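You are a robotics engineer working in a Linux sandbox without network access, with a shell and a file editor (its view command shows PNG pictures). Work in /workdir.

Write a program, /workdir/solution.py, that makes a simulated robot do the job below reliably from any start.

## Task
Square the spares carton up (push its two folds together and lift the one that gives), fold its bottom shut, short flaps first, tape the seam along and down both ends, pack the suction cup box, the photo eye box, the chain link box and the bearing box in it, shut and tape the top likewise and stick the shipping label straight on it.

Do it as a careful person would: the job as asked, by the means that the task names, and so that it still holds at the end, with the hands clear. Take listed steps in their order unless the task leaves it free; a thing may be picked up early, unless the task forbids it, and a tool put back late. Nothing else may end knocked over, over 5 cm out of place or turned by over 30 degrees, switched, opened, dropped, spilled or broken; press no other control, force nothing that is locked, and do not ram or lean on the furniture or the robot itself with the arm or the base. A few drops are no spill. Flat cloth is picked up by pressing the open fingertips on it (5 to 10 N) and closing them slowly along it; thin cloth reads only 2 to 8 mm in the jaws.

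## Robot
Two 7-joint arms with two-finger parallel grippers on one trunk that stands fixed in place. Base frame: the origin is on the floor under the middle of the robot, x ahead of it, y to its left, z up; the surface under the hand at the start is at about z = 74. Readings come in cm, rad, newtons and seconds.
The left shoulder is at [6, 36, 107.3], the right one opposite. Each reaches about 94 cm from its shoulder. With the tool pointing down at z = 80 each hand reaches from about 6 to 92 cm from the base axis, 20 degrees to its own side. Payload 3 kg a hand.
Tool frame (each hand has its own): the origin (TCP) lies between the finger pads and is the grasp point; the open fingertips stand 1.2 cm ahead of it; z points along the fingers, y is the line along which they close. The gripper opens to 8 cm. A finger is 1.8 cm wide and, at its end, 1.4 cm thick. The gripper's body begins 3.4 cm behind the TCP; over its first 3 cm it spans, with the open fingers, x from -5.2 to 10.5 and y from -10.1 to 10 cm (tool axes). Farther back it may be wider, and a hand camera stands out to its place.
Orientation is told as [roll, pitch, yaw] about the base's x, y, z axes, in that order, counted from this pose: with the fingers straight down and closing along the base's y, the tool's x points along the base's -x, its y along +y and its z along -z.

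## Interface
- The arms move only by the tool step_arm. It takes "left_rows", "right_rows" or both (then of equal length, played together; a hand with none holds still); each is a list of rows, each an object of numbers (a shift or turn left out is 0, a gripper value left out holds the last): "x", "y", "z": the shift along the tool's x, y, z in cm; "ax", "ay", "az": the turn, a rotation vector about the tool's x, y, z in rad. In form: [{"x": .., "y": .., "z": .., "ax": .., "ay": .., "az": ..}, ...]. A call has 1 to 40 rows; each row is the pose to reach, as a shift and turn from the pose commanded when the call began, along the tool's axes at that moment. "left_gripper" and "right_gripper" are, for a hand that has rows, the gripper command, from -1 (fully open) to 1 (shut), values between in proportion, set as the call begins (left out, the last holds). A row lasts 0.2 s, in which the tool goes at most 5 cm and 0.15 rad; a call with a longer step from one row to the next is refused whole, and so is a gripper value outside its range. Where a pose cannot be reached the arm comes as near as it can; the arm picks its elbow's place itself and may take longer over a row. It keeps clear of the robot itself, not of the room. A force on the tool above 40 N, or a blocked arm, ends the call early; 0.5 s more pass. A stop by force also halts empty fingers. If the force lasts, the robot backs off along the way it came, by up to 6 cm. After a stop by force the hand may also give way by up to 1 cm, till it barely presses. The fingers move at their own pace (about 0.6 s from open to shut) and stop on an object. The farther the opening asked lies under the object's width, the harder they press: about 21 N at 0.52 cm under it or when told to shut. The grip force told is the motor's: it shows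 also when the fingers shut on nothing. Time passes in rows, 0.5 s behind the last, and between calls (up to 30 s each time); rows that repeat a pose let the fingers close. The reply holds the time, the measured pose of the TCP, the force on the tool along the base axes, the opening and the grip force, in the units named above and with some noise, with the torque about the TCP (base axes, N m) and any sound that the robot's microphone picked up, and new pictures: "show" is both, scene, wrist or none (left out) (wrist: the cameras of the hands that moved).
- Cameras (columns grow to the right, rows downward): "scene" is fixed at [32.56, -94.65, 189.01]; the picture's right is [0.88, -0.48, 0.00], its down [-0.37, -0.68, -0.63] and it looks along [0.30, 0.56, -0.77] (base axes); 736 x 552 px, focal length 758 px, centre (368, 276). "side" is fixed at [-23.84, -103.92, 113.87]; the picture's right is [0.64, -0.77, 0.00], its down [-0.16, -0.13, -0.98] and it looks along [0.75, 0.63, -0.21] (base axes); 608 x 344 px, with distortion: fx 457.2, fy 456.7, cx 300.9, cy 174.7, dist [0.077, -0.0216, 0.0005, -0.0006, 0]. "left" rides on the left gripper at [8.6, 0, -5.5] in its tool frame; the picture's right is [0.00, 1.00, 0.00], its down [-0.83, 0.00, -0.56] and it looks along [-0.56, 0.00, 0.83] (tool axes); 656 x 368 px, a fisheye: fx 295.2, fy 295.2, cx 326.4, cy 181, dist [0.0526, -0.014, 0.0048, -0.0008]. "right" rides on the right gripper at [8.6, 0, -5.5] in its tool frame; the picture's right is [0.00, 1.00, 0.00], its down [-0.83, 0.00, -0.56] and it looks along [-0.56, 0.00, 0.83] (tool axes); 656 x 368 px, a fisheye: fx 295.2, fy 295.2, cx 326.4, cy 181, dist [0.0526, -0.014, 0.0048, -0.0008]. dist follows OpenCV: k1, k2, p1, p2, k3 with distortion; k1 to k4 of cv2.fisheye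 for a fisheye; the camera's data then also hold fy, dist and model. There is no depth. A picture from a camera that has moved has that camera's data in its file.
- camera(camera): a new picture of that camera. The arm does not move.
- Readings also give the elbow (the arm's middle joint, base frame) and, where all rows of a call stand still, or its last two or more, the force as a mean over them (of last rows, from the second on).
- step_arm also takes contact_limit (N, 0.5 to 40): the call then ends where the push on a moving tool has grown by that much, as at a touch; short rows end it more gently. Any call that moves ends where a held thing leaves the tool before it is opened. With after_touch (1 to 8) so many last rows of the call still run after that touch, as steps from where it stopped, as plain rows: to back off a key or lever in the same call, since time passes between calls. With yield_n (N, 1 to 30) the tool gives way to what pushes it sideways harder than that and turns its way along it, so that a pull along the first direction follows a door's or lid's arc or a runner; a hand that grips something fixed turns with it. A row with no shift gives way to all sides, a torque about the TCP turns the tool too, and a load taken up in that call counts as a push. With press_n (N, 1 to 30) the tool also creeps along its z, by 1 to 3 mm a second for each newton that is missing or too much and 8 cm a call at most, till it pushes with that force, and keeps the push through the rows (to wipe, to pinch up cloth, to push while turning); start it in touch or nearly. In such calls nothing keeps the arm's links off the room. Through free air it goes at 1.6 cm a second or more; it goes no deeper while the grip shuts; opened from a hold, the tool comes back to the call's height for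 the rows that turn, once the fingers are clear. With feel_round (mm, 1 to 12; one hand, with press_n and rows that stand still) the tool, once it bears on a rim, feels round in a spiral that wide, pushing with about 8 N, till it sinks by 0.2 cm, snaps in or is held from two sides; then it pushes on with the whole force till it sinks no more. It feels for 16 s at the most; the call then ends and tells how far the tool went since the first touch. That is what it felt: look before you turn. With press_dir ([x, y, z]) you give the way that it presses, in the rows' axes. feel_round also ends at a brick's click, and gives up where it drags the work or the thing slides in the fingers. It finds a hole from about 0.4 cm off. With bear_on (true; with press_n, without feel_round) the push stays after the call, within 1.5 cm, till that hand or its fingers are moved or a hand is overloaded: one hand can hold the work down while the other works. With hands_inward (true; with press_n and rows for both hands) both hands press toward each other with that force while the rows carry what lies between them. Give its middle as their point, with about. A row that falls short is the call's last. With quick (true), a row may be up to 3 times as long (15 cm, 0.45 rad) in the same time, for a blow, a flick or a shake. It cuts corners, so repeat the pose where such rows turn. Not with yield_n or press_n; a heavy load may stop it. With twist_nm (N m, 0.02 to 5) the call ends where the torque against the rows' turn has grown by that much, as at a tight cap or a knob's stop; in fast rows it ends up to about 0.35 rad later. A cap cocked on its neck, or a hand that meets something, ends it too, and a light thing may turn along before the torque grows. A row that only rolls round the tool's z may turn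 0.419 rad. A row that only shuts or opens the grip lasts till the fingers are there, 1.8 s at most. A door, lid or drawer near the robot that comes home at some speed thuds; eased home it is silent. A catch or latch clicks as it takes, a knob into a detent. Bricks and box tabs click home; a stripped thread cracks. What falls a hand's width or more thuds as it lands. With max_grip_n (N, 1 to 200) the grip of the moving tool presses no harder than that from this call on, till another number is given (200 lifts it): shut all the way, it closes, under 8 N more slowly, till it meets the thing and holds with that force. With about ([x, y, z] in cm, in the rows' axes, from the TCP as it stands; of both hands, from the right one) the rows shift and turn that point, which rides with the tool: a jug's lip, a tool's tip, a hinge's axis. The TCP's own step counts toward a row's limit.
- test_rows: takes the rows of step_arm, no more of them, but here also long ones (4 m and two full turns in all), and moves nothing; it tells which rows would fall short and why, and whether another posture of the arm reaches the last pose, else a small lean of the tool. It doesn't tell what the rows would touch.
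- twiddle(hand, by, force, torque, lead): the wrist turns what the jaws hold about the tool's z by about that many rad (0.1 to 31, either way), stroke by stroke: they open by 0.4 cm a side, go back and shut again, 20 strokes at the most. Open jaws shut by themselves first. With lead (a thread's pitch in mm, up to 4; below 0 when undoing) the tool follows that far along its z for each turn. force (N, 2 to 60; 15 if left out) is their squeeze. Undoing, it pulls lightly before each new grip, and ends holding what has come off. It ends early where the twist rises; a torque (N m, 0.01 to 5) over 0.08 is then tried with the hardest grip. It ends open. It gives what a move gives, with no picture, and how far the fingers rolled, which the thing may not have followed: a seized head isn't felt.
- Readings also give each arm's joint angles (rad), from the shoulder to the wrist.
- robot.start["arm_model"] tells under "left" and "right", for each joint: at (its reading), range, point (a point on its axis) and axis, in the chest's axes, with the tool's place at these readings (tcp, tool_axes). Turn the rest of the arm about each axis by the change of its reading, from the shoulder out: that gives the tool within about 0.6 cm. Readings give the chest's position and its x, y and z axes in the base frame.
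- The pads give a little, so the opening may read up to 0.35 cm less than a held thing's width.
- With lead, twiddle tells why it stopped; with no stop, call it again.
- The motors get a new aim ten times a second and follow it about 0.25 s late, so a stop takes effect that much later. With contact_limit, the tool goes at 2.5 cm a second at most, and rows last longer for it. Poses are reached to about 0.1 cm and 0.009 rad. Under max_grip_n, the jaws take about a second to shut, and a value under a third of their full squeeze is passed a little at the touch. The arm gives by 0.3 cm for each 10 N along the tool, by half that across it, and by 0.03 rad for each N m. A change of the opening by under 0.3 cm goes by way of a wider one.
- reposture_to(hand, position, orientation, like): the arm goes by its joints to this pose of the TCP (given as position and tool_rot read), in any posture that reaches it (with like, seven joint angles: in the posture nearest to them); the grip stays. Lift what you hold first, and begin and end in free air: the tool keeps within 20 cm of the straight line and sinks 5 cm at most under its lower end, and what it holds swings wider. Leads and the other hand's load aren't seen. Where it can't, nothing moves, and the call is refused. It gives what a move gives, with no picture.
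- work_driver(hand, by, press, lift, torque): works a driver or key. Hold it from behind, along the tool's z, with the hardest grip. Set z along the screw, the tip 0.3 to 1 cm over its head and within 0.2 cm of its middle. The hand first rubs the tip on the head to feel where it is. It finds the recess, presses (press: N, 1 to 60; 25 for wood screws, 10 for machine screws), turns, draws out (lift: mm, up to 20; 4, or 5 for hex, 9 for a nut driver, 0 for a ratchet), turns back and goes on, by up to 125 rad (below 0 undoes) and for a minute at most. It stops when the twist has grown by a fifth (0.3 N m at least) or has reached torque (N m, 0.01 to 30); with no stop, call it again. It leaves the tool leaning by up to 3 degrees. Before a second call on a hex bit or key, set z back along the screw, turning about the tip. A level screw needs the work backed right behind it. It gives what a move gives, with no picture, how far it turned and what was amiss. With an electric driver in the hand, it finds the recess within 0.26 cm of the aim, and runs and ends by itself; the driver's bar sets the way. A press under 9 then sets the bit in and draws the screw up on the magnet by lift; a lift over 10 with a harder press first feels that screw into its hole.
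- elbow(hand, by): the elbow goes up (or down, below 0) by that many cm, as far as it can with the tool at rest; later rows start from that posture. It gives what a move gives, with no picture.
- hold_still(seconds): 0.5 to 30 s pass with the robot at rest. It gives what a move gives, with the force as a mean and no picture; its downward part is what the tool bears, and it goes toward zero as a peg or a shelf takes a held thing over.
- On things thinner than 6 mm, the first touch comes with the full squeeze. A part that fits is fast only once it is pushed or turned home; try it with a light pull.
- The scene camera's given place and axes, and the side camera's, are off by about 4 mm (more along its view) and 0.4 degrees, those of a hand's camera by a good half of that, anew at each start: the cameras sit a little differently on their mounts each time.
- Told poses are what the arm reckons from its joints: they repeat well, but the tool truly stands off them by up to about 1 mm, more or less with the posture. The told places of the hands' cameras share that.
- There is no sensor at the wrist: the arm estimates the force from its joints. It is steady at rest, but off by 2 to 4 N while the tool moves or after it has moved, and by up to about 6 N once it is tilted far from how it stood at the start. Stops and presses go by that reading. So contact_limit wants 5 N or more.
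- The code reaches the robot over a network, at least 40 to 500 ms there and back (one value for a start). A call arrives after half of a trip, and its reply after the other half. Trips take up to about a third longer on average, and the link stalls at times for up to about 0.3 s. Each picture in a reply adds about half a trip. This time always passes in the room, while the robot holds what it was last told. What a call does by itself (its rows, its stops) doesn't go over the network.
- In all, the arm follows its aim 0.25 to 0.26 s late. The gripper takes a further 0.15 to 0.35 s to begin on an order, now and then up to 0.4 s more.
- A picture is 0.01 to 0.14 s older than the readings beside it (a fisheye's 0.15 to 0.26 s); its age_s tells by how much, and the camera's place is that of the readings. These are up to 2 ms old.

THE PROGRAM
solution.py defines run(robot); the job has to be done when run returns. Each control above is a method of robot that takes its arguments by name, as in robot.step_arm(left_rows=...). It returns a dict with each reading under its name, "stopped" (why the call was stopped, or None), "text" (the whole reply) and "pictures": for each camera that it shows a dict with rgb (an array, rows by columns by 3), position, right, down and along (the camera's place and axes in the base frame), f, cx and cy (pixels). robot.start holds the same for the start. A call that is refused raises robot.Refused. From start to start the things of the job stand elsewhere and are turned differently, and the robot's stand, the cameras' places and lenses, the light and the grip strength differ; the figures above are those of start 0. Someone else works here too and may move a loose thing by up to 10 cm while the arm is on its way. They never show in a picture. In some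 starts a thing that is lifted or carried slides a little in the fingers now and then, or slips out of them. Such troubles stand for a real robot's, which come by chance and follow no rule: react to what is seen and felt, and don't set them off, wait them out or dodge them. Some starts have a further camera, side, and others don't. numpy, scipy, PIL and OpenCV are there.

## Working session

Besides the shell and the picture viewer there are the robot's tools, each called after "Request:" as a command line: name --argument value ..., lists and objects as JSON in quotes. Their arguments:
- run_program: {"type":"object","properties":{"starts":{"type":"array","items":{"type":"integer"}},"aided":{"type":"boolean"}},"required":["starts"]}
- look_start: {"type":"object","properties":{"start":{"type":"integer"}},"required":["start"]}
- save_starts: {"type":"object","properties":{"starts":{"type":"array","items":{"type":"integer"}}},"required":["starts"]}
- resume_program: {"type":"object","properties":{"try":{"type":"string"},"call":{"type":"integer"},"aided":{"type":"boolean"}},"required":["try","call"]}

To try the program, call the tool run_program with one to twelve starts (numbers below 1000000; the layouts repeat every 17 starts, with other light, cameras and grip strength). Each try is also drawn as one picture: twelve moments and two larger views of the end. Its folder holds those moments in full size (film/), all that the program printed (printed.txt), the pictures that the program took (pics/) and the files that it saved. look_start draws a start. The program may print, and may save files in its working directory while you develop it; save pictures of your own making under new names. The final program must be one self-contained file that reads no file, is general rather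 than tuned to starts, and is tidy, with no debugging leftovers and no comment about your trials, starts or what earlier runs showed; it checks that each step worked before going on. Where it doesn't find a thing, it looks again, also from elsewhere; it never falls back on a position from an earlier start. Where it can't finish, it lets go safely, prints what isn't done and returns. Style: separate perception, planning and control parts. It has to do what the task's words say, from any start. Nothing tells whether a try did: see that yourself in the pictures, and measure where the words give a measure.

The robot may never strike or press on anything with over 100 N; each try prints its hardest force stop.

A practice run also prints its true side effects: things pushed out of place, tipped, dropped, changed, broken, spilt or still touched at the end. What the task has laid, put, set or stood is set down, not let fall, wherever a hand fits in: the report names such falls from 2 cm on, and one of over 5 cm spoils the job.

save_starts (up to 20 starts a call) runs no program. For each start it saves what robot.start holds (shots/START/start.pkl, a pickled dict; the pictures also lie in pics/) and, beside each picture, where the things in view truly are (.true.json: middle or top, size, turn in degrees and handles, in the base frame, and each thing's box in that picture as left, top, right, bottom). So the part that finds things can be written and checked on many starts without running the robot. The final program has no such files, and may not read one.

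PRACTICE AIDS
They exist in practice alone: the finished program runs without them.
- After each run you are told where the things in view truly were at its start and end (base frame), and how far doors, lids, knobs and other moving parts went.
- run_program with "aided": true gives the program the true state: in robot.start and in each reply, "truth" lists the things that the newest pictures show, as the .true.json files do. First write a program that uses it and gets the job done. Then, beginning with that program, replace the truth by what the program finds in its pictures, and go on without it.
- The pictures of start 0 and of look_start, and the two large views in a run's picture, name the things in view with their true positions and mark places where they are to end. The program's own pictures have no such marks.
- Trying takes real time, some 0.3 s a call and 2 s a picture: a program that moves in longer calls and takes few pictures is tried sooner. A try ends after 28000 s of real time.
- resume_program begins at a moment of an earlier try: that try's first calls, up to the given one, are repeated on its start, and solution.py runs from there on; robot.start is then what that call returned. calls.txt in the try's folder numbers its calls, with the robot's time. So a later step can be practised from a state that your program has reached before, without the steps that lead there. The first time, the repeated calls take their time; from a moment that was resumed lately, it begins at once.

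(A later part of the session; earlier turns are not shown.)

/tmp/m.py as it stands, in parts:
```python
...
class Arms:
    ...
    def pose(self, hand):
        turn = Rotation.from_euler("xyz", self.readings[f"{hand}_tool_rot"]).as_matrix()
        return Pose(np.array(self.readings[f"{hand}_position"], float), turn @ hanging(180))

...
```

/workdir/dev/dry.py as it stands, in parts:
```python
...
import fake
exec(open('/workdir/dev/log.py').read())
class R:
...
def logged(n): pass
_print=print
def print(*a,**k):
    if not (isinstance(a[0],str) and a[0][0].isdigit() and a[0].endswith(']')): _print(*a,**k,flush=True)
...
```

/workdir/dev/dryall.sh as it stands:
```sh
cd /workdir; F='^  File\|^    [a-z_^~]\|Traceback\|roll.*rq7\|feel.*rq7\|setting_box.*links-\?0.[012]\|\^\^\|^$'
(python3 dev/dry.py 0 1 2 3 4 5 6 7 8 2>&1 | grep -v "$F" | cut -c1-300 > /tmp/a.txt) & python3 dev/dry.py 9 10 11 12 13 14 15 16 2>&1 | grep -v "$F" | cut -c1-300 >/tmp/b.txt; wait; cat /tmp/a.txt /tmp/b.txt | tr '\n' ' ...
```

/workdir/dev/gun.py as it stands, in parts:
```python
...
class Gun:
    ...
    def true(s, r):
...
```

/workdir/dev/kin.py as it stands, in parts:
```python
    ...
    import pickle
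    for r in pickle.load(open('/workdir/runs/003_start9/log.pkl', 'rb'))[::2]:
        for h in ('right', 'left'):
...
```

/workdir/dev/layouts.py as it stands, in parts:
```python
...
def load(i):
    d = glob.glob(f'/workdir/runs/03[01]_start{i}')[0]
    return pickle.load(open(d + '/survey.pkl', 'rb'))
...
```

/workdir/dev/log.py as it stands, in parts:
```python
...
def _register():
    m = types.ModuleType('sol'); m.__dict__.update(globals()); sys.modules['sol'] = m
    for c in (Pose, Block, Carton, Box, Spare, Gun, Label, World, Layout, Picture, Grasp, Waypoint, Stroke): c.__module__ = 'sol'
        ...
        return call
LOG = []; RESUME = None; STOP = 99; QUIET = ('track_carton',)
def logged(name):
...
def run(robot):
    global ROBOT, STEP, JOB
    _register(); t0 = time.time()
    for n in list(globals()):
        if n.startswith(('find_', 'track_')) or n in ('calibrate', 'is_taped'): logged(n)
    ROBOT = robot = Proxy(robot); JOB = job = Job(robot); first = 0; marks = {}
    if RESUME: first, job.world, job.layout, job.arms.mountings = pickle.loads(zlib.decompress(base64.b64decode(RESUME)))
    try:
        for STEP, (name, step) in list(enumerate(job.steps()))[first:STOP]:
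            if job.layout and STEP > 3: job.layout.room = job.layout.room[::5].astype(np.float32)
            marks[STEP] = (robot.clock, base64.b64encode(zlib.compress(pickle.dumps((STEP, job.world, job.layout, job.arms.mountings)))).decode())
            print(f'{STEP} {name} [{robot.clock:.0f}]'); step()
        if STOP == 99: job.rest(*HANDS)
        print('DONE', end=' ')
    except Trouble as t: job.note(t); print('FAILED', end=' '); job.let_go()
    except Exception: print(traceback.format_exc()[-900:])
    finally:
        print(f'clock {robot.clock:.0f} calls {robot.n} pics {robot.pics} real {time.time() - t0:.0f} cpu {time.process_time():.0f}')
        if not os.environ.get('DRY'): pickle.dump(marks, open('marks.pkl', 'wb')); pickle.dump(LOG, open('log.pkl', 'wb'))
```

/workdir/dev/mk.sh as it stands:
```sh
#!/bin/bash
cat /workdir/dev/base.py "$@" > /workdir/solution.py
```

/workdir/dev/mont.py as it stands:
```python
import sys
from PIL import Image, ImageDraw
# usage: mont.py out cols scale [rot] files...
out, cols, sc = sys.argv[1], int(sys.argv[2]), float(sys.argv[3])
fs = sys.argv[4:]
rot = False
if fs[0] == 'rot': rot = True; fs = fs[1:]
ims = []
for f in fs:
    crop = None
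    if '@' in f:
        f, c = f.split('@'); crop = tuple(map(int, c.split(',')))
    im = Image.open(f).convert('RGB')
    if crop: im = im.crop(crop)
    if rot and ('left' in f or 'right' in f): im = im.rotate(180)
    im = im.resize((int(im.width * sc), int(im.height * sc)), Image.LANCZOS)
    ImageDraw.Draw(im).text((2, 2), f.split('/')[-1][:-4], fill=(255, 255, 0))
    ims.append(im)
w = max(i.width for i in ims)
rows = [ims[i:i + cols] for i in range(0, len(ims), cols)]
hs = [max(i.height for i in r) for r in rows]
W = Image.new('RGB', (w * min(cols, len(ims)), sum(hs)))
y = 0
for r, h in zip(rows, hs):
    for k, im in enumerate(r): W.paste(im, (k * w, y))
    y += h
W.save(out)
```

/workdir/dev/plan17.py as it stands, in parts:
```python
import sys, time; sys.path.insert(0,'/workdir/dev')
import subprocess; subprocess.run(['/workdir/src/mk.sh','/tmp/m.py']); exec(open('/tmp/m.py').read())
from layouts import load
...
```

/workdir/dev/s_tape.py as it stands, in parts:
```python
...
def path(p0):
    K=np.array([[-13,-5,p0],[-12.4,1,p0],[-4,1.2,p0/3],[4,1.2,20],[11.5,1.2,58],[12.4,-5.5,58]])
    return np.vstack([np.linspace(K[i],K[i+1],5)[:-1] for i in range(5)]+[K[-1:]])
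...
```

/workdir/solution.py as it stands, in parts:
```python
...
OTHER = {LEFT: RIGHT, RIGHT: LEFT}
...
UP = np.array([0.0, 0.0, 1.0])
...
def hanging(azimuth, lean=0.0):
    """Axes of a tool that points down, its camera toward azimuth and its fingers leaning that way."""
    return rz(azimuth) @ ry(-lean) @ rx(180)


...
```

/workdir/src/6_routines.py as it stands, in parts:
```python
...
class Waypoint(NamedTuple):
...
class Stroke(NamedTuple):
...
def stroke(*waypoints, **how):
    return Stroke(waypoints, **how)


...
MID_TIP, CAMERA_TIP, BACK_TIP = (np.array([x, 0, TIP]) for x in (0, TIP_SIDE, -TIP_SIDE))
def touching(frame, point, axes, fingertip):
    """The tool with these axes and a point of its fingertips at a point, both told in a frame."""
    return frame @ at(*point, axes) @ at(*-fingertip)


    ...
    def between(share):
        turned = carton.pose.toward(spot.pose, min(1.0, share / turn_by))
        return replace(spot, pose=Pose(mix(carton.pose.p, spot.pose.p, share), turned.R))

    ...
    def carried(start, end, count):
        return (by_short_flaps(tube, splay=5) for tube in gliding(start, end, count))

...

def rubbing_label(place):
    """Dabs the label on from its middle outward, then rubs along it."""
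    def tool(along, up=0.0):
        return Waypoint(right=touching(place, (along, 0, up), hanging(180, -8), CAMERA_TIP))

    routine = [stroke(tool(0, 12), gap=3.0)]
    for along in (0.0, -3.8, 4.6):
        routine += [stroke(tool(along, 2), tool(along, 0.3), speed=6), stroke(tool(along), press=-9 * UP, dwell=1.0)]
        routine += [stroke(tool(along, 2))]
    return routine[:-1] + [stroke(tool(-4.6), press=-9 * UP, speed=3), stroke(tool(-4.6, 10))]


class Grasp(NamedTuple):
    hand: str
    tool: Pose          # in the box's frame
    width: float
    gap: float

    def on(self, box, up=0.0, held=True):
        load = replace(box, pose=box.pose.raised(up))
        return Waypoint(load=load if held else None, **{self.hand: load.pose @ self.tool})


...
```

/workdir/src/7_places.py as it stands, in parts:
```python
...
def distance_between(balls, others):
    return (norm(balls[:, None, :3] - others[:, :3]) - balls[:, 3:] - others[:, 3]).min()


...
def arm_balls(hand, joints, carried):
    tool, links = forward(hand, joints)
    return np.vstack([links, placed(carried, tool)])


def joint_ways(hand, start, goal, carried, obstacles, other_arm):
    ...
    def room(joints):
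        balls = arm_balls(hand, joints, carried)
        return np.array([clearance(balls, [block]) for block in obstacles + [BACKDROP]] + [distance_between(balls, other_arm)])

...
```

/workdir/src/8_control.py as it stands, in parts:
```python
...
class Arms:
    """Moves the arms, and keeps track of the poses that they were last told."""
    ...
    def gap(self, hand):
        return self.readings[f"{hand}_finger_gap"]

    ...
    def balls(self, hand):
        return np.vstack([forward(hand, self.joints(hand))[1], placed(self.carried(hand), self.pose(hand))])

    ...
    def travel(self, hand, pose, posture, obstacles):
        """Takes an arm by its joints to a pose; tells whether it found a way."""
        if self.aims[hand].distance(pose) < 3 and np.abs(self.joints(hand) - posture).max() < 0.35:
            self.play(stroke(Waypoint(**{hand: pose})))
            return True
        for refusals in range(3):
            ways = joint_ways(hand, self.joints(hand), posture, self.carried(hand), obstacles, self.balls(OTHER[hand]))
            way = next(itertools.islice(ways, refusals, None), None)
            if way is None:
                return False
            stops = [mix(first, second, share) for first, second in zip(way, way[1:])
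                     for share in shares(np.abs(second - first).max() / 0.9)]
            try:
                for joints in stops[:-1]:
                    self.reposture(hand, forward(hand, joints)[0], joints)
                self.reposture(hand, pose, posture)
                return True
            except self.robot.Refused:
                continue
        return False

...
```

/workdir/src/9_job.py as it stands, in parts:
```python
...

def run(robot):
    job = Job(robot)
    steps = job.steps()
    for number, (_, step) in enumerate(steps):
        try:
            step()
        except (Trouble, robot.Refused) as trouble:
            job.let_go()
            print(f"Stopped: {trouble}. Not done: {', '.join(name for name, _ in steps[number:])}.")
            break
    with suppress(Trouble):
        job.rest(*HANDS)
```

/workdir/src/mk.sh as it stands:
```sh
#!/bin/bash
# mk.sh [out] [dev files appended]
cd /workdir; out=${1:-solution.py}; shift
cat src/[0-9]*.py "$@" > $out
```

Request:
run_program --starts '[11]' --aided true

```text
start 11: the program ran to its end; ended at 1281 s after 781 calls; force stops 0; side effects: none; picture: runs/048_start11/film.png
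truly, at the start (base frame, cm): spares carton middle [65.8, -13.3, 74.2], turned -81.0 degrees; suction cup box middle [63.2, 10.0, 75.8], turned 8.0 degrees; spares carton inside top [61.4, -14.0, 81.8], turned -81.0 degrees; photo eye box middle [76.2, 8.7, 75.5], turned 68.0 degrees; chain link box middle [61.4, 20.9, 75.3], turned 42.0 degrees; bearing box middle [90.1, -10.8, 75.7], turned 54.0 degrees; shipping label middle [88.7, 12.9, 81.5], turned -115.0 degrees; spares carton back bottom flap middle [59.4, -29.5, 75.1], turned to 0.0 degrees (shut 90.0, open 0.0); spares carton right bottom flap middle [60.3, -32.9, 74.4], turned to -0.0 degrees (shut 90.0, open 0.0); spares carton back wall middle [68.1, -28.1, 75.1], turned to 178.0 degrees (shut 90.0, open 0.0); spares carton right wall middle [68.7, -31.5, 74.4], turned to 2.0 degrees (shut 90.0, open 0.0); spares carton front bottom flap middle [57.0, -14.6, 74.2], turned to 0.0 degrees (shut 90.0, open 0.0); spares carton back top flap middle [76.9, -26.7, 75.1], turned to 0.0 degrees (shut 90.0, open 0.0); spares carton right top flap middle [77.1, -30.2, 74.4], turned to -0.0 degrees (shut 90.0, open 0.0); spares carton left bottom flap middle [56.9, -11.1, 74.8], turned to 0.0 degrees (shut 90.0, open 0.0); spares carton left wall middle [65.2, -9.8, 74.8], turned to 2.0 degrees (shut 90.0, open 0.0)
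truly, at the end (base frame, cm): spares carton middle [77.5, -20.2, 79.2], turned -66.0 degrees; suction cup box middle [73.2, -22.1, 76.1], turned 24.0 degrees; spares carton inside top [70.4, -23.3, 74.8], turned -66.0 degrees; photo eye box middle [73.2, -22.1, 79.4], turned -156.0 degrees; chain link box middle [65.8, -25.4, 75.6], turned 115.0 degrees; bearing box middle [66.2, -25.2, 78.6], turned -156.0 degrees; shipping label middle [73.4, -21.8, 84.5], turned -156.0 degrees; spares carton right top flap middle [73.4, -30.0, 83.9], turned to 89.9 degrees (shut 90.0, open 0.0); spares carton back top flap middle [66.9, -24.9, 84.3], turned to 90.2 degrees (shut 90.0, open 0.0); spares carton right wall middle [75.0, -33.5, 79.2], turned to 89.8 degrees (shut 90.0, open 0.0); spares carton back wall middle [63.4, -26.4, 79.2], turned to 90.2 degrees (shut 90.0, open 0.0)
truly, parts that move: spares carton back bottom flap turns from 90 (shut) to 0 (open) degrees: 0 at the start, -10 to 90.3 on the way, 90 at the end; spares carton right bottom flap turns from 90 (shut) to 0 (open) degrees: -0 at the start, -5.1 to 122.3 on the way, 89.7 at the end; spares carton back wall turns from 90 (shut) to 0 (open) degrees: 178 at the start, 45 to 178 on the way, 90.2 at the end; spares carton right wall turns from 90 (shut) to 0 (open) degrees: 2 at the start, 2 to 135 on the way, 89.8 at the end; spares carton front bottom flap turns from 90 (shut) to 0 (open) degrees: 0 at the start, -1.2 to 90.3 on the way, 90 at the end; spares carton back top flap turns from 90 (shut) to 0 (open) degrees: 0 at the start, -135.9 to 90.3 on the way, 90.2 at the end; spares carton right top flap turns from 90 (shut) to 0 (open) degrees: -0 at the start, -5.3 to 123.2 on the way, 89.9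 at the end; spares carton left bottom flap turns from 90 (shut) to 0 (open) degrees: 0 at the start, -4.7 to 122.6 on the way, 89.7 at the end
USED reposture_to left it found no way there; nothing moved
  [435] find_carton C(65.3,-14.1,57) k90 f52,87,51,87
  [457] find_carton C(66.0,-16.0,30) k90 f50,87,49,87
4 taping the bottom [457]
  [463] find_gun G(86.3,-56.2,76.9,4)
   gun in hand (array([-0.05,  0.11,  0.01]), np.float64(0.0), array([-9.33, -1.63, -0.02]))
  [486] find_held_gun (-7.2,-1.7,0.0,-0)
  [511] felt 6 [ 1.81 -6.35 -6.49]
  [531] felt 7 [-1.29 -0.96  0.41]
  [572] felt 9 [-4.73  6.45 -4.72]
  [590] heard snap
  [627] find_carton C(66.0,-16.0,30) k90 f90,90,90,90
  [627] is_taped True
5 turning the carton over [627]
  [668] find_carton C(66.1,-15.0,5) k90 f1,-1,1,1
  [706] find_carton C(65.0,-7.0,57) k90 f1,-5,1,-5
  [739] REFUSED reposture_to left it found no way there; nothing moved
  [740] REFUSED reposture_to left it found no way there; nothing moved
  [742] REFUSED reposture_to left it found no way there; nothing moved
  [742] REFUSED reposture_to right it found no way there; nothing moved
  [749] find_carton C(65.1,-7.0,57) k90 f1,-5,-76,-5
6 packing the suction cup box [749]
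  [760] find_box su B(81.6,31.2,75.8,1)
  [790] find_packed su B(3.1,-0.0,-3.0,-0)
7 packing the photo eye box [790]
  [800] find_box ph B(72.5,31.0,75.5,91)
  [831] find_packed ph B(2.9,0.0,0.3,-180)
8 packing the chain link box [831]
  [839] find_box ch B(61.4,20.9,75.3,42)
  [872] find_packed ch B(-5.0,-0.0,-3.6,91)
9 packing the bearing box [872]
  [882] find_box be B(64.9,31.1,75.7,90)
  [914] find_packed be B(-4.6,0.0,-0.6,-180)
10 folding the top [914]
  [951] find_carton C(65.2,-6.9,57) k90 f1,65,-76,67
  [1002] REFUSED reposture_to left it found no way there; nothing moved
  [1004] REFUSED reposture_to left it found no way there; nothing moved
  [1004] REFUSED reposture_to left it found no way there; nothing moved
  [1010] find_carton C(65.2,-6.8,57) k90 f51,87,35,87
  [1032] find_carton C(66.3,-15.9,30) k90 f50,87,35,87
11 taping the top [1032]
  [1037] find_gun G(86.4,-56.3,76.9,4)
   gun in hand (array([-0.06,  0.08,  0.15]), np.float64(0.2), array([-9.32, -1.69, -0.04]))
  [1061] find_held_gun (-7.2,-1.7,0.0,-0)
  [1088] felt 6 [ 1.14 -5.17 -6.25]
  [1108] felt 8 [ 0.93 -1.81  5.28]
  [1149] felt 9 [-4.99  7.36 -4.46]
  [1167] heard snap
  [1198] find_carton C(66.4,-16.0,30) k90 f90,90,90,90
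  [1198] is_taped True
12 sticking the label on [1198]
  [1207] find_label L(88.7,12.9,81.5,-25)
  [1275] find_carton C(70.4,-23.3,24) k90 f90,90,90,90
DONE clock 1280 calls 781 pics 95 real 1231 cpu 37
```

View /workdir/runs/048_start11/film.png

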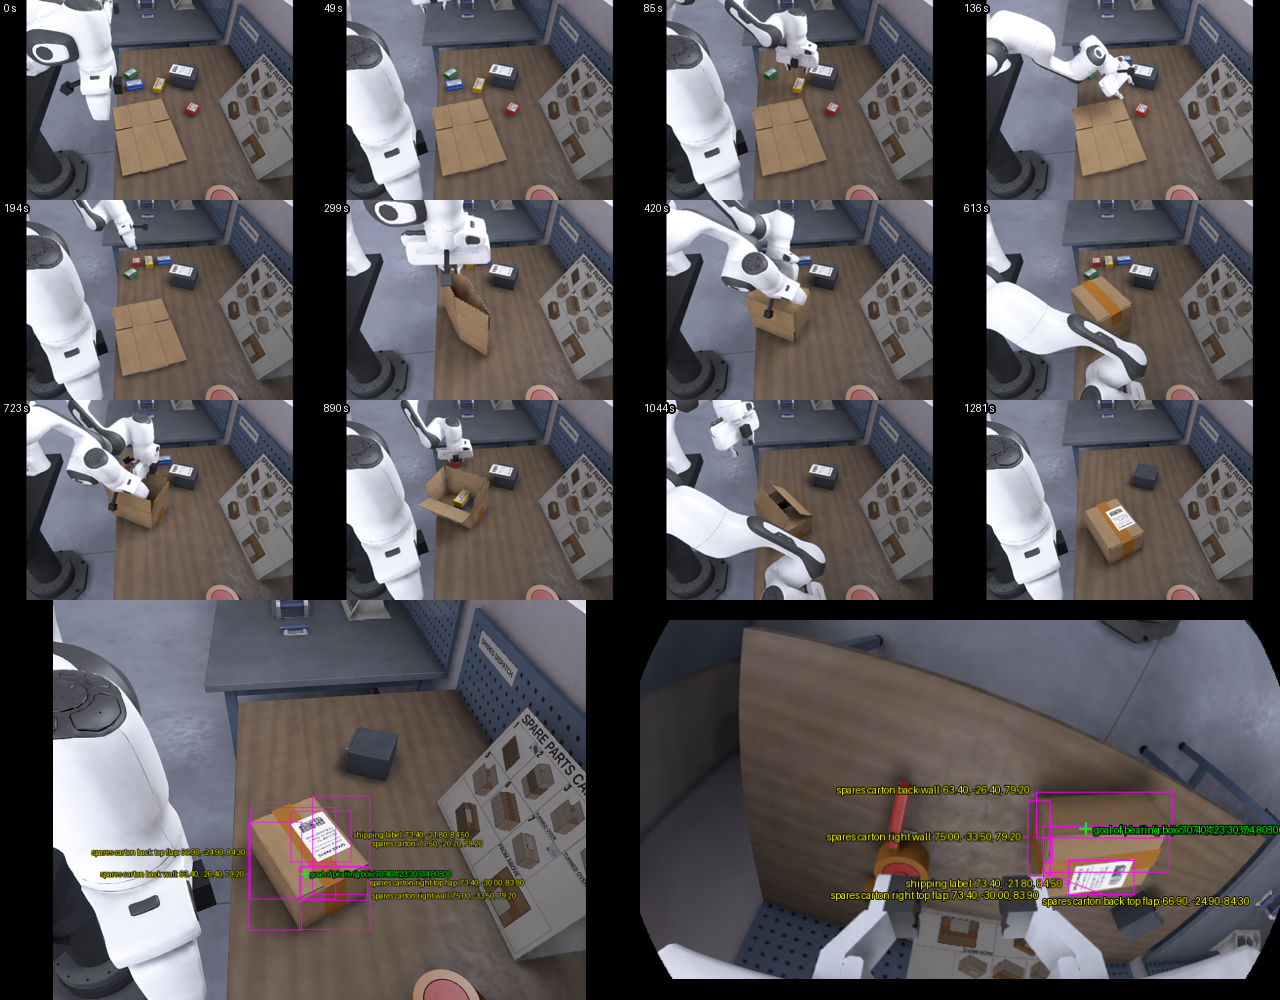

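```bash
cd /workdir; head -32 runs/048_start11/printed.txt | cut -c1-200; ls runs/048_start11; ls runs/048_start11/pics | tail -8; du -sh runs/048_start11; cat dev/last.sh
```

```text
0 finding the things [1]
  [45] calibrate 
  [45] find_world W 58.0 48.0
1 clearing room for the carton [45]
  [54] find_box su B(63.2,10.0,75.8,8)
  [76] find_box su B(81.4,31.2,75.8,1)
  [83] find_box ph B(76.2,8.7,75.5,68)
  [105] find_box ph B(72.5,31.0,75.5,91)
  [111] find_box be B(90.1,-10.8,75.7,54)
  [122] find_box be B(84.9,-10.9,75.7,54)
  [133] find_box be B(84.9,-10.9,75.7,54)
  [157] find_box be B(78.6,9.5,75.7,90)
  [171] find_box be B(78.6,9.5,75.7,90)
  [195] find_box be B(64.9,31.1,75.7,90)
  [214] REFUSED reposture_to left it found no way there; nothing moved
  [215] REFUSED reposture_to left it found no way there; nothing moved
  [217] REFUSED reposture_to left it found no way there; nothing moved
  [221] find_carton C(64.2,-27.1,2)L k2 f0,0,0,-0
2 squaring the carton up [221]
  [260] find_carton C(64.1,-25.6,2)L k31 f0,0,0,-0
  [291] find_carton C(66.5,-18.2,17) k29 f1,0,0,-0
  [332] REFUSED reposture_to left it found no way there; nothing moved
  [334] REFUSED reposture_to left it found no way there; nothing moved
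  [335] REFUSED reposture_to left it found no way there; nothing moved
  [341] find_carton C(65.1,-14.1,58) k90 f1,-1,0,-1
3 folding the bottom [341]
  [370] REFUSED reposture_to left it found no way there; nothing moved
  [372] REFUSED reposture_to left it found no way there; nothing moved
  [372] REFUSED reposture_to left it found no way there; nothing moved
  [378] find_carton C(65.3,-14.0,57) k92 f-1,66,-1,66
  [425] REFUSED reposture_to left it found no way there; nothing moved
  [428] REFUSED reposture_to left it found no way there; nothing moved
calls.txt
film
film.png
log.pkl
marks.pkl
pics
printed.txt
solution.py
812_left.json
812_left.png
824_right.json
824_right.png
839_left.json
839_left.png
840_right.json
840_right.png
75M	runs/048_start11
#!/bin/bash
# last.sh pattern cols scale [crop] [skip] [count]
D=$(ls -d /workdir/runs/* | tail -1)
F=$(ls $D/pics/*.png | grep -v /000_ | grep -E "$1" | tail -n +$((${5:-0}+1)) | head -${6:-99} | sed "s/\$/$4/")
echo $D $(echo $F | wc -w)
python3 /workdir/dev/mont.py /workdir/pics/m.png $2 $3 rot $F
```

```bash
cd /workdir
awk '$2>205 && $2<222' runs/048_start11/calls.txt | cut -c1-200; awk '$2>325 && $2<342' runs/048_start11/calls.txt | cut -c1-200; ls runs/048_start11/pics | grep png | tr '\n' ' '
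```

```text
142 208.2 s step_arm
143 209.9 s step_arm
144 211.9 s reposture_to
145 213.7 s reposture_to
146 215.2 s reposture_to
147 216.7 s reposture_to
148 219.2 s reposture_to
149 220.3 s reposture_to
150 221.4 s hold_still
151 221.5 s camera
152 221.6 s camera
213 325.5 s step_arm
214 327.2 s step_arm
215 328.6 s step_arm
216 330.5 s reposture_to
217 332.2 s reposture_to
218 333.6 s reposture_to
219 334.9 s reposture_to
220 336.8 s reposture_to
221 338.4 s reposture_to
222 339.8 s reposture_to
223 340.9 s hold_still
224 341.0 s camera
225 341.1 s camera
000_left.png 000_right.png 000_scene.png 000_side.png 004_left.png 009_left.png 015_left.png 020_right.png 024_right.png 029_right.png 036_right.png 048_left.png 067_left.png 073_left.png 093_left.png 099_right.png 108_right.png 116_right.png 135_right.png 143_left.png 162_left.png 166_right.png 184_left.png 185_right.png 191_left.png 192_right.png 209_left.png 210_right.png 215_right.png 231_left.png 232_right.png 243_left.png 244_right.png 268_left.png 269_right.png 277_left.png 278_right.png 296_left.png 297_right.png 305_left.png 306_right.png 331_left.png 332_right.png 337_left.png 338_right.png 349_left.png 350_right.png 355_right.png 369_left.png 376_left.png 442_left.png 443_right.png 449_left.png 450_right.png 467_left.png 468_right.png 476_left.png 477_right.png 494_left.png 495_right.png 501_left.png 502_right.png 523_left.png 524_right.png 531_left.png 542_left.png 550_left.png 557_left.png 568_left.png 576_left.png 583_left.png 594_left.png 602_left.png 608_left.png 619_left.png 627_left.png 636_left.png 637_right.png 650_left.png 651_right.png 659_left.png 660_right.png 683_left.png 684_right.png 689_left.png 690_right.png 700_left.png 701_right.png 705_right.png 719_left.png 725_left.png 790_left.png 791_right.png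 797_left.png 810_right.png 812_left.png 824_right.png 839_left.png 840_right.png 
```

```bash
cd /workdir; cat > dev/logs.py <<'E'
"""loads the current sources and log.pkl files"""
import sys, subprocess, glob, os; sys.path.insert(0,'/workdir/dev')
_f=f'/tmp/m{os.getpid()}.py'; subprocess.run(['/workdir/src/mk.sh',_f,'dev/truth.py','dev/log.py']); exec(compile(open(_f).read(),_f,'exec')); _register()
np.set_printoptions(precision=2,suppress=True,linewidth=170)
def load_log(run): return pickle.load(open(glob.glob(f'/workdir/runs/{run}*')[0]+'/log.pkl','rb'))
def sheet(images,cols,scale=1.0,out='/workdir/pics/m.png',names=None):
    ims=[cv2.resize(i,None,fx=scale,fy=scale,interpolation=cv2.INTER_AREA if scale<1 else cv2.INTER_CUBIC) for i in images]
    for k,i in enumerate(ims): cv2.putText(i,str(names[k] if names else k),(3,14),0,.5,(255,255,0),1)
    ims+= [ims[0]*0]*(-len(ims)%cols)
    cv2.imwrite(out,np.vstack([np.hstack(ims[i:i+cols]) for i in range(0,len(ims),cols)])[...,::-1])
E
cat > /tmp/t.py <<'E'
exec(open('/workdir/dev/logs.py').read())
L=load_log('048')
for k,(st,n,a,kw,o) in enumerate(L): print(k,st,n,[(p.hand[0],*p.told.p.round().astype(int).tolist()) for p in a[0]] if n=='find_carton' else len(a[0]),end=' | ')
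sheet([p.rgb for p in L[0][2][0]],2,1.0)
E
python3 /tmp/t.py
```

```text
0 0 calibrate 7 | 1 0 find_world 7 | 2 1 find_box 1 | 3 1 find_box 1 | 4 1 find_box 1 | 5 1 find_box 1 | 6 1 find_box 1 | 7 1 find_box 1 | 8 1 find_box 1 | 9 1 find_box 1 | 10 1 find_box 1 | 11 1 find_box 1 | 12 1 track_carton 1 | 13 1 find_carton [('l', 54, -6, 109), ('r', 54, -49, 109)] | 14 2 track_carton 2 | 15 2 find_carton [('l', 53, -5, 112), ('r', 55, -48, 112)] | 16 2 track_carton 1 | 17 2 find_carton [('l', 49, -1, 121), ('r', 64, -42, 121)] | 18 2 track_carton 2 | 19 2 find_carton [('l', 41, -11, 121), ('r', 78, -34, 121)] | 20 3 track_carton 2 | 21 3 find_carton [('l', 41, -11, 121), ('r', 78, -34, 121)] | 22 3 track_carton 2 | 23 3 find_carton [('l', 41, -11, 121), ('r', 78, -35, 121)] | 24 3 track_carton 2 | 25 3 find_carton [('l', 46, -2, 121), ('r', 68, -40, 121)] | 26 4 find_gun 1 | 27 4 find_held_gun 1 | 28 4 track_carton 1 | 29 4 find_carton [('l', 46, -2, 121), ('r', 68, -40, 121)] | 30 4 is_taped 2 | 31 5 track_carton 2 | 32 5 find_carton [('l', 54, 6, 114), ('r', 58, -38, 114)] | 33 5 track_carton 2 | 34 5 find_carton [('l', 41, -4, 114), ('r', 78, -27, 114)] | 35 5 track_carton 2 | 36 5 find_carton [('l', 41, -4, 114), ('r', 78, -27, 114)] | 37 6 find_box 1 | 38 6 track_carton 1 | 39 6 track_carton 1 | 40 6 find_packed 1 | 41 7 find_box 1 | 42 7 track_carton 1 | 43 7 track_carton 1 | 44 7 find_packed 1 | 45 8 find_box 1 | 46 8 track_carton 1 | 47 8 track_carton 1 | 48 8 find_packed 1 | 49 9 find_box 1 | 50 9 track_carton 1 | 51 9 track_carton 1 | 52 9 find_packed 1 | 53 10 track_carton 2 | 54 10 find_carton [('l', 41, -4, 114), ('r', 78, -27, 114)] | 55 10 track_carton 2 | 56 10 find_carton [('l', 41, -4, 114), ('r', 78, -27, 114)] | 57 10 track_carton 2 | 58 10 find_carton [('l',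 46, -2, 114), ('r', 68, -40, 114)] | 59 11 find_gun 1 | 60 11 find_held_gun 1 | 61 11 track_carton 1 | 62 11 find_carton [('l', 47, -2, 114), ('r', 68, -40, 114)] | 63 11 is_taped 2 | 64 12 find_label 1 | 65 12 find_carton [('l', 47, -2, 114), ('r', 68, -40, 114)] | 
```

View /workdir/pics/m.png

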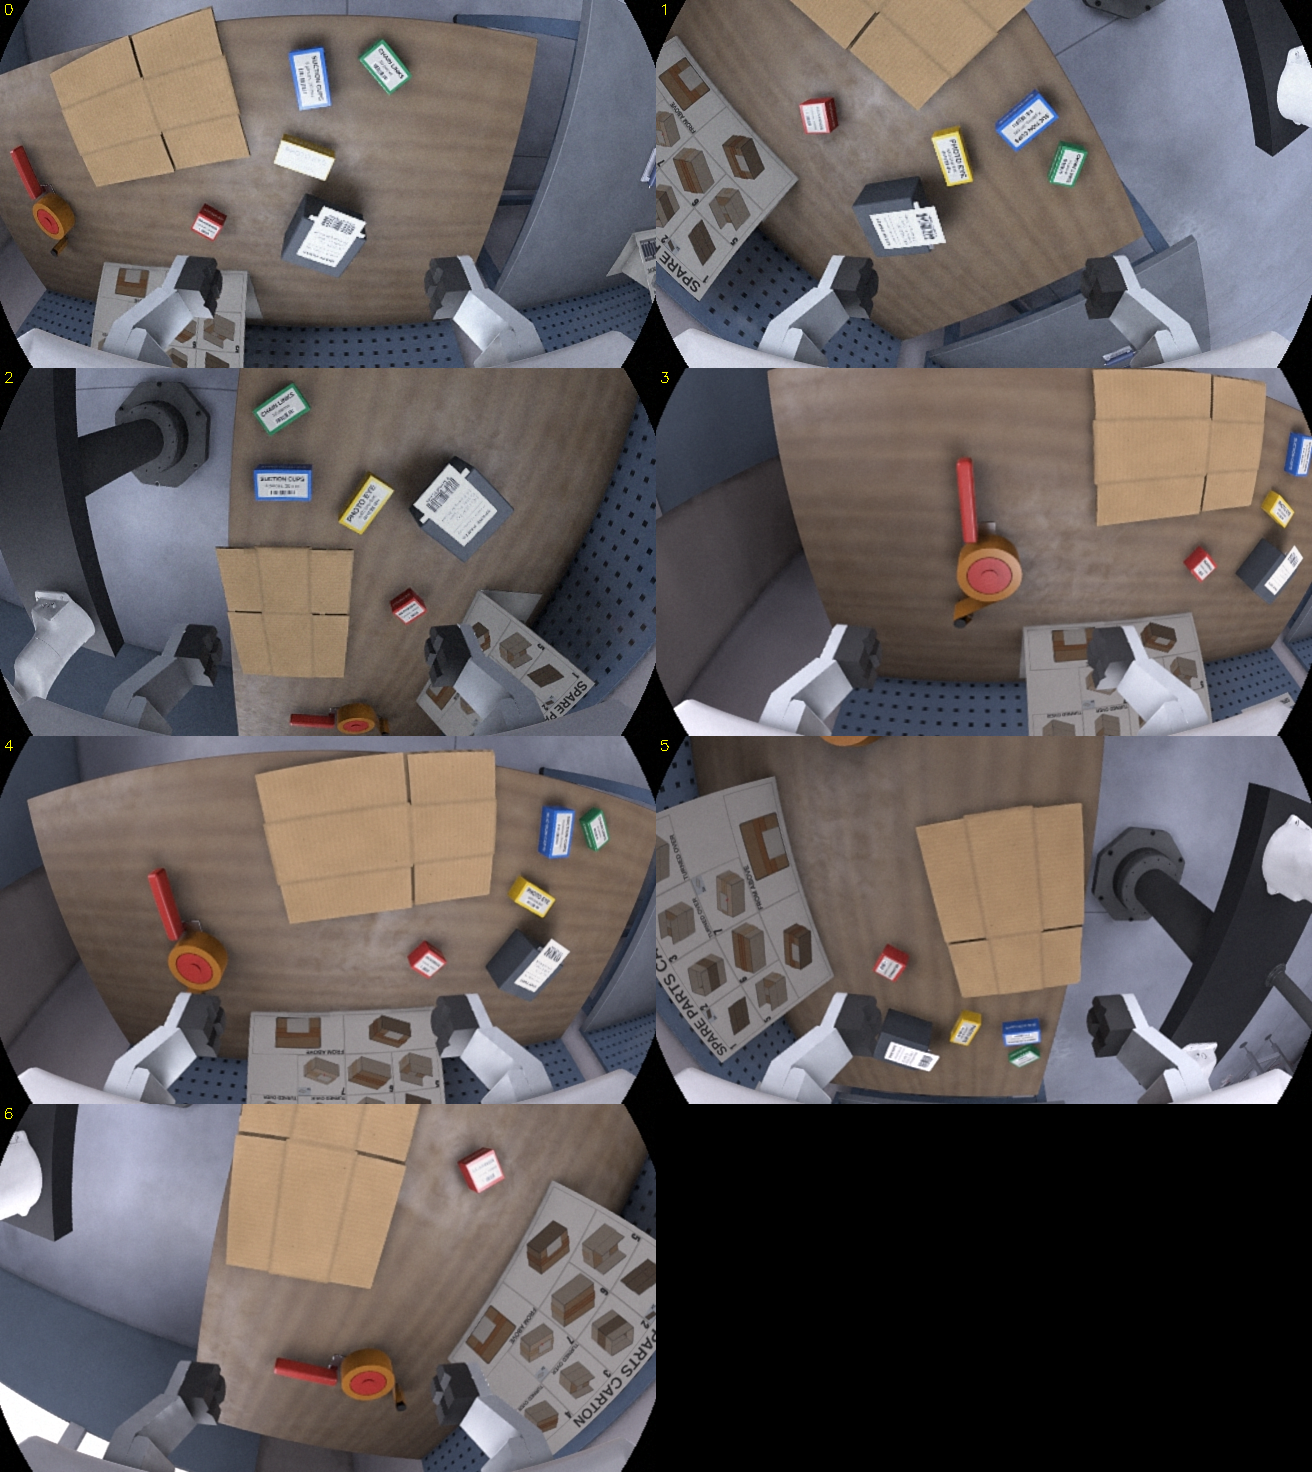

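```bash
cd /workdir; ls runs/048_start11/film; python3 dev/mont.py pics/m.png 2 1 rot runs/048_start11/pics/{797_left,810_right,812_left,824_right,839_left,840_right}.png; grep -il "goal" -r shots/11 start0 | head -3; python3 - <<'E'
import json,glob
for f in glob.glob('/workdir/shots/11/pics/*scene*.true.json'):
    for t in json.load(open(f)) if isinstance(json.load(open(f)),list) else json.load(open(f))['things']:
        if 'flap' not in t['name'] and 'wall' not in t['name']: print(t)
E
```

```text
00_0s.png
01_49s.png
02_85s.png
03_136s.png
04_194s.png
05_299s.png
06_420s.png
07_613s.png
08_723s.png
09_890s.png
10_1044s.png
11_1281s.png
{'name': 'spares carton', 'centre': [65.8, -13.3, 74.2], 'size': [22.0, 10.1, 0.4], 'yaw': -81.0, 'tilt': 0, 'foot_top_z': [74.0, 74.3]}
{'name': 'suction cup box', 'centre': [63.2, 10.0, 75.8], 'size': [8.5, 4.8, 3.6], 'yaw': 8.0, 'tilt': 0, 'foot_top_z': [74.0, 77.6], 'box': [274, 217, 322, 254]}
{'name': 'spares carton inside', 'top': [61.4, -14.0, 81.8], 'size': [20.8, 13.8], 'yaw': -81.0}
{'name': 'photo eye box', 'centre': [76.2, 8.7, 75.5], 'size': [9.0, 4.4, 3.0], 'yaw': 68.0, 'tilt': 0, 'foot_top_z': [74.0, 77.0], 'box': [348, 214, 383, 259]}
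{'name': 'chain link box', 'centre': [61.4, 20.9, 75.3], 'size': [7.0, 4.5, 2.6], 'yaw': 42.0, 'tilt': 0, 'foot_top_z': [74.0, 76.6], 'box': [268, 187, 308, 221]}
{'name': 'bearing box', 'centre': [90.1, -10.8, 75.7], 'size': [5.2, 5.0, 3.4], 'yaw': 54.0, 'tilt': 0, 'foot_top_z': [74.0, 77.4], 'box': [438, 282, 478, 324]}
{'name': 'shipping label', 'centre': [88.7, 12.9, 81.5], 'size': [7.6, 11.4, 0.0], 'yaw': -115.0, 'tilt': 0, 'foot_top_z': [81.4, 81.6], 'box': [394, 177, 461, 211]}
```

View /workdir/pics/m.png

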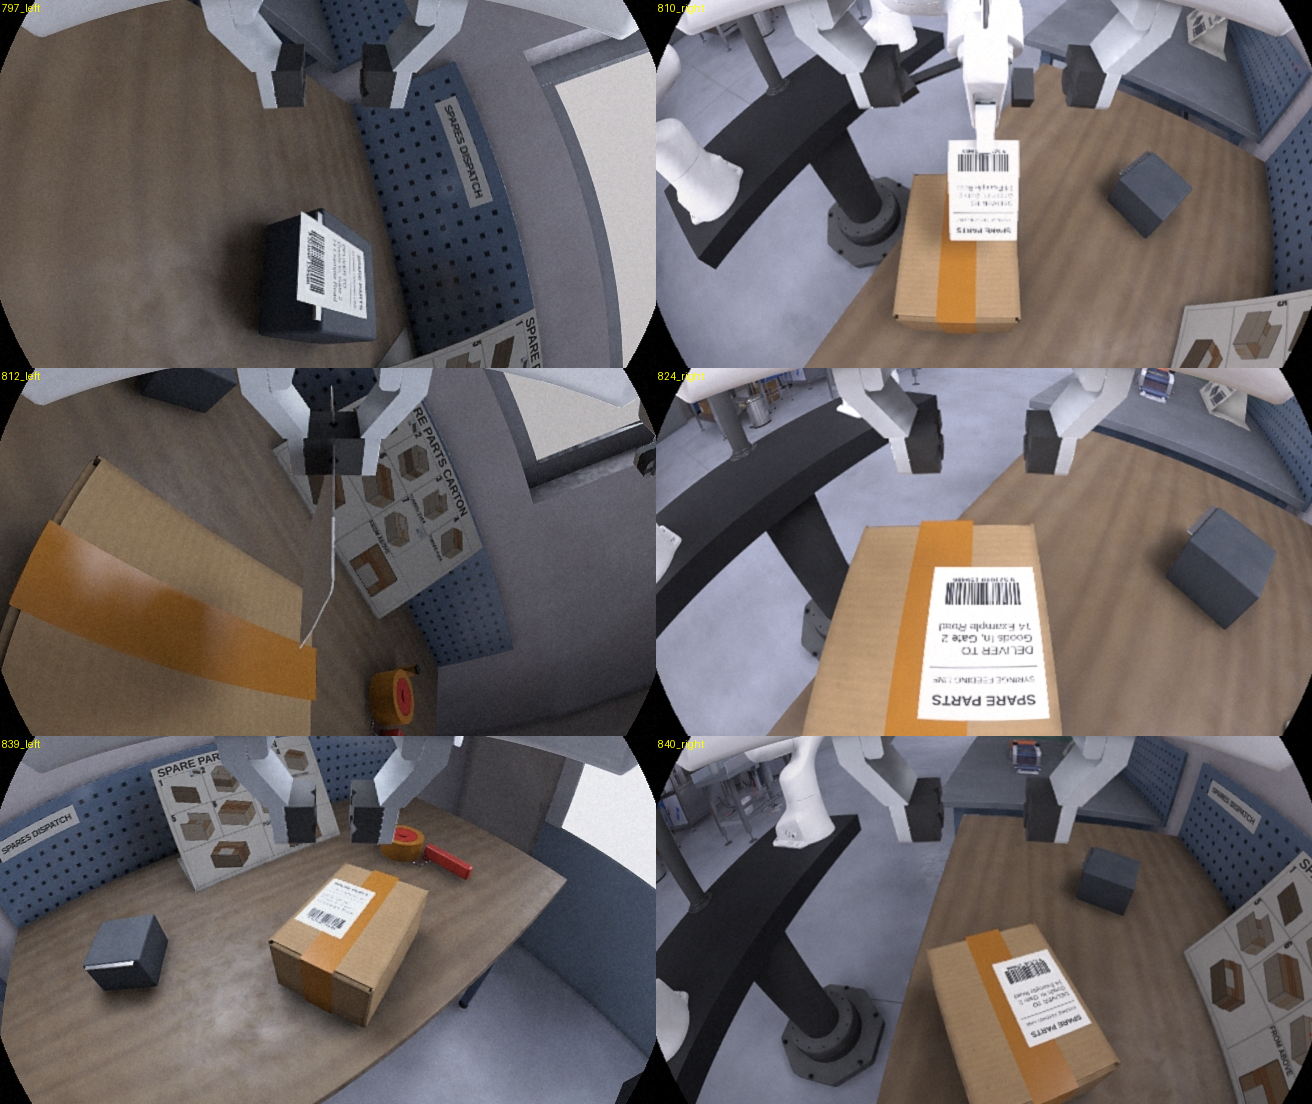

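```bash
cd /workdir; python3 - <<'E'
import sys; sys.path.insert(0,'dev'); from sub import *
between('src/6_routines.py',"def rubbing_label(place):","class Grasp",'''def dabbing_label(place):
    """Presses the label on, from its middle outward."""
    def tool(along, up=0.0):
        return Waypoint(right=touching(place, (along, 0, up), hanging(180, -8), CAMERA_TIP))

    routine = [stroke(tool(0, 14), gap=3.0)]
    for along in (0.0, -3.8, 3.8):
        routine += [stroke(tool(along, 2), tool(along, 0.3), speed=6),
                    stroke(tool(along), press=-9 * UP, dwell=1.4),
                    stroke(tool(along, 2))]
    return routine + [stroke(tool(0, 14))]


''')
sub('src/9_job.py',"rubbing_label","dabbing_label")
sub('src/7_places.py',"[distance_between(balls, other_arm)])","[distance_between(balls, other_arm) - 2])")
sub('src/8_control.py','''        for refusals in range(3):
''','''        if distance_between(arm_balls(hand, posture, self.carried(hand)), self.balls(OTHER[hand])) < 1:
            return False
        for refusals in range(3):
''')
sub('dev/log.py',"def run(robot):",'''_pictures = Arms.pictures
def _lpictures(self, hands):
    out = _pictures(self, hands); LOG.append((STEP, 'pictures', (out,), dict(aims=dict(self.aims), gaps={h: self.gap(h) for h in HANDS}), None)); return out
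Arms.pictures = _lpictures
def run(robot):''')
sub('dev/log.py',"QUIET = ('track_carton',)","QUIET = ('track_carton',); _print = print; LINES = []\ndef print(*a, end='\\n'):\n    s = ' '.join(map(str, a)); LINES.append(s + end)\n    if os.environ.get('DRY') or any(k in s for k in ('TROUBLE', 'REFUSED', 'DONE', 'FAILED', 'clock', 'Error', 'None', 'False', 'thud', 'tilted')): _print(s, end=end)")
sub('dev/log.py',"pickle.dump(marks,","open('lines.txt', 'w').write(''.join(LINES)); pickle.dump(marks,")
sub('dev/dry.py',"_print=print\n","")
E
python3 dev/dry.py 11 | tail -3; src/mk.sh solution.py dev/truth.py dev/aid.py dev/log.py
```

```text
    !! roll:1702 m0.08(rq7) err0.0 dq0.01 apart29.8 links11.9
    !! roll:1702 m0.12(rq7) err0.0 dq0.10 apart9.7 links11.9
DONE clock 1140 calls 714 pics 95 real 31 cpu 32
```

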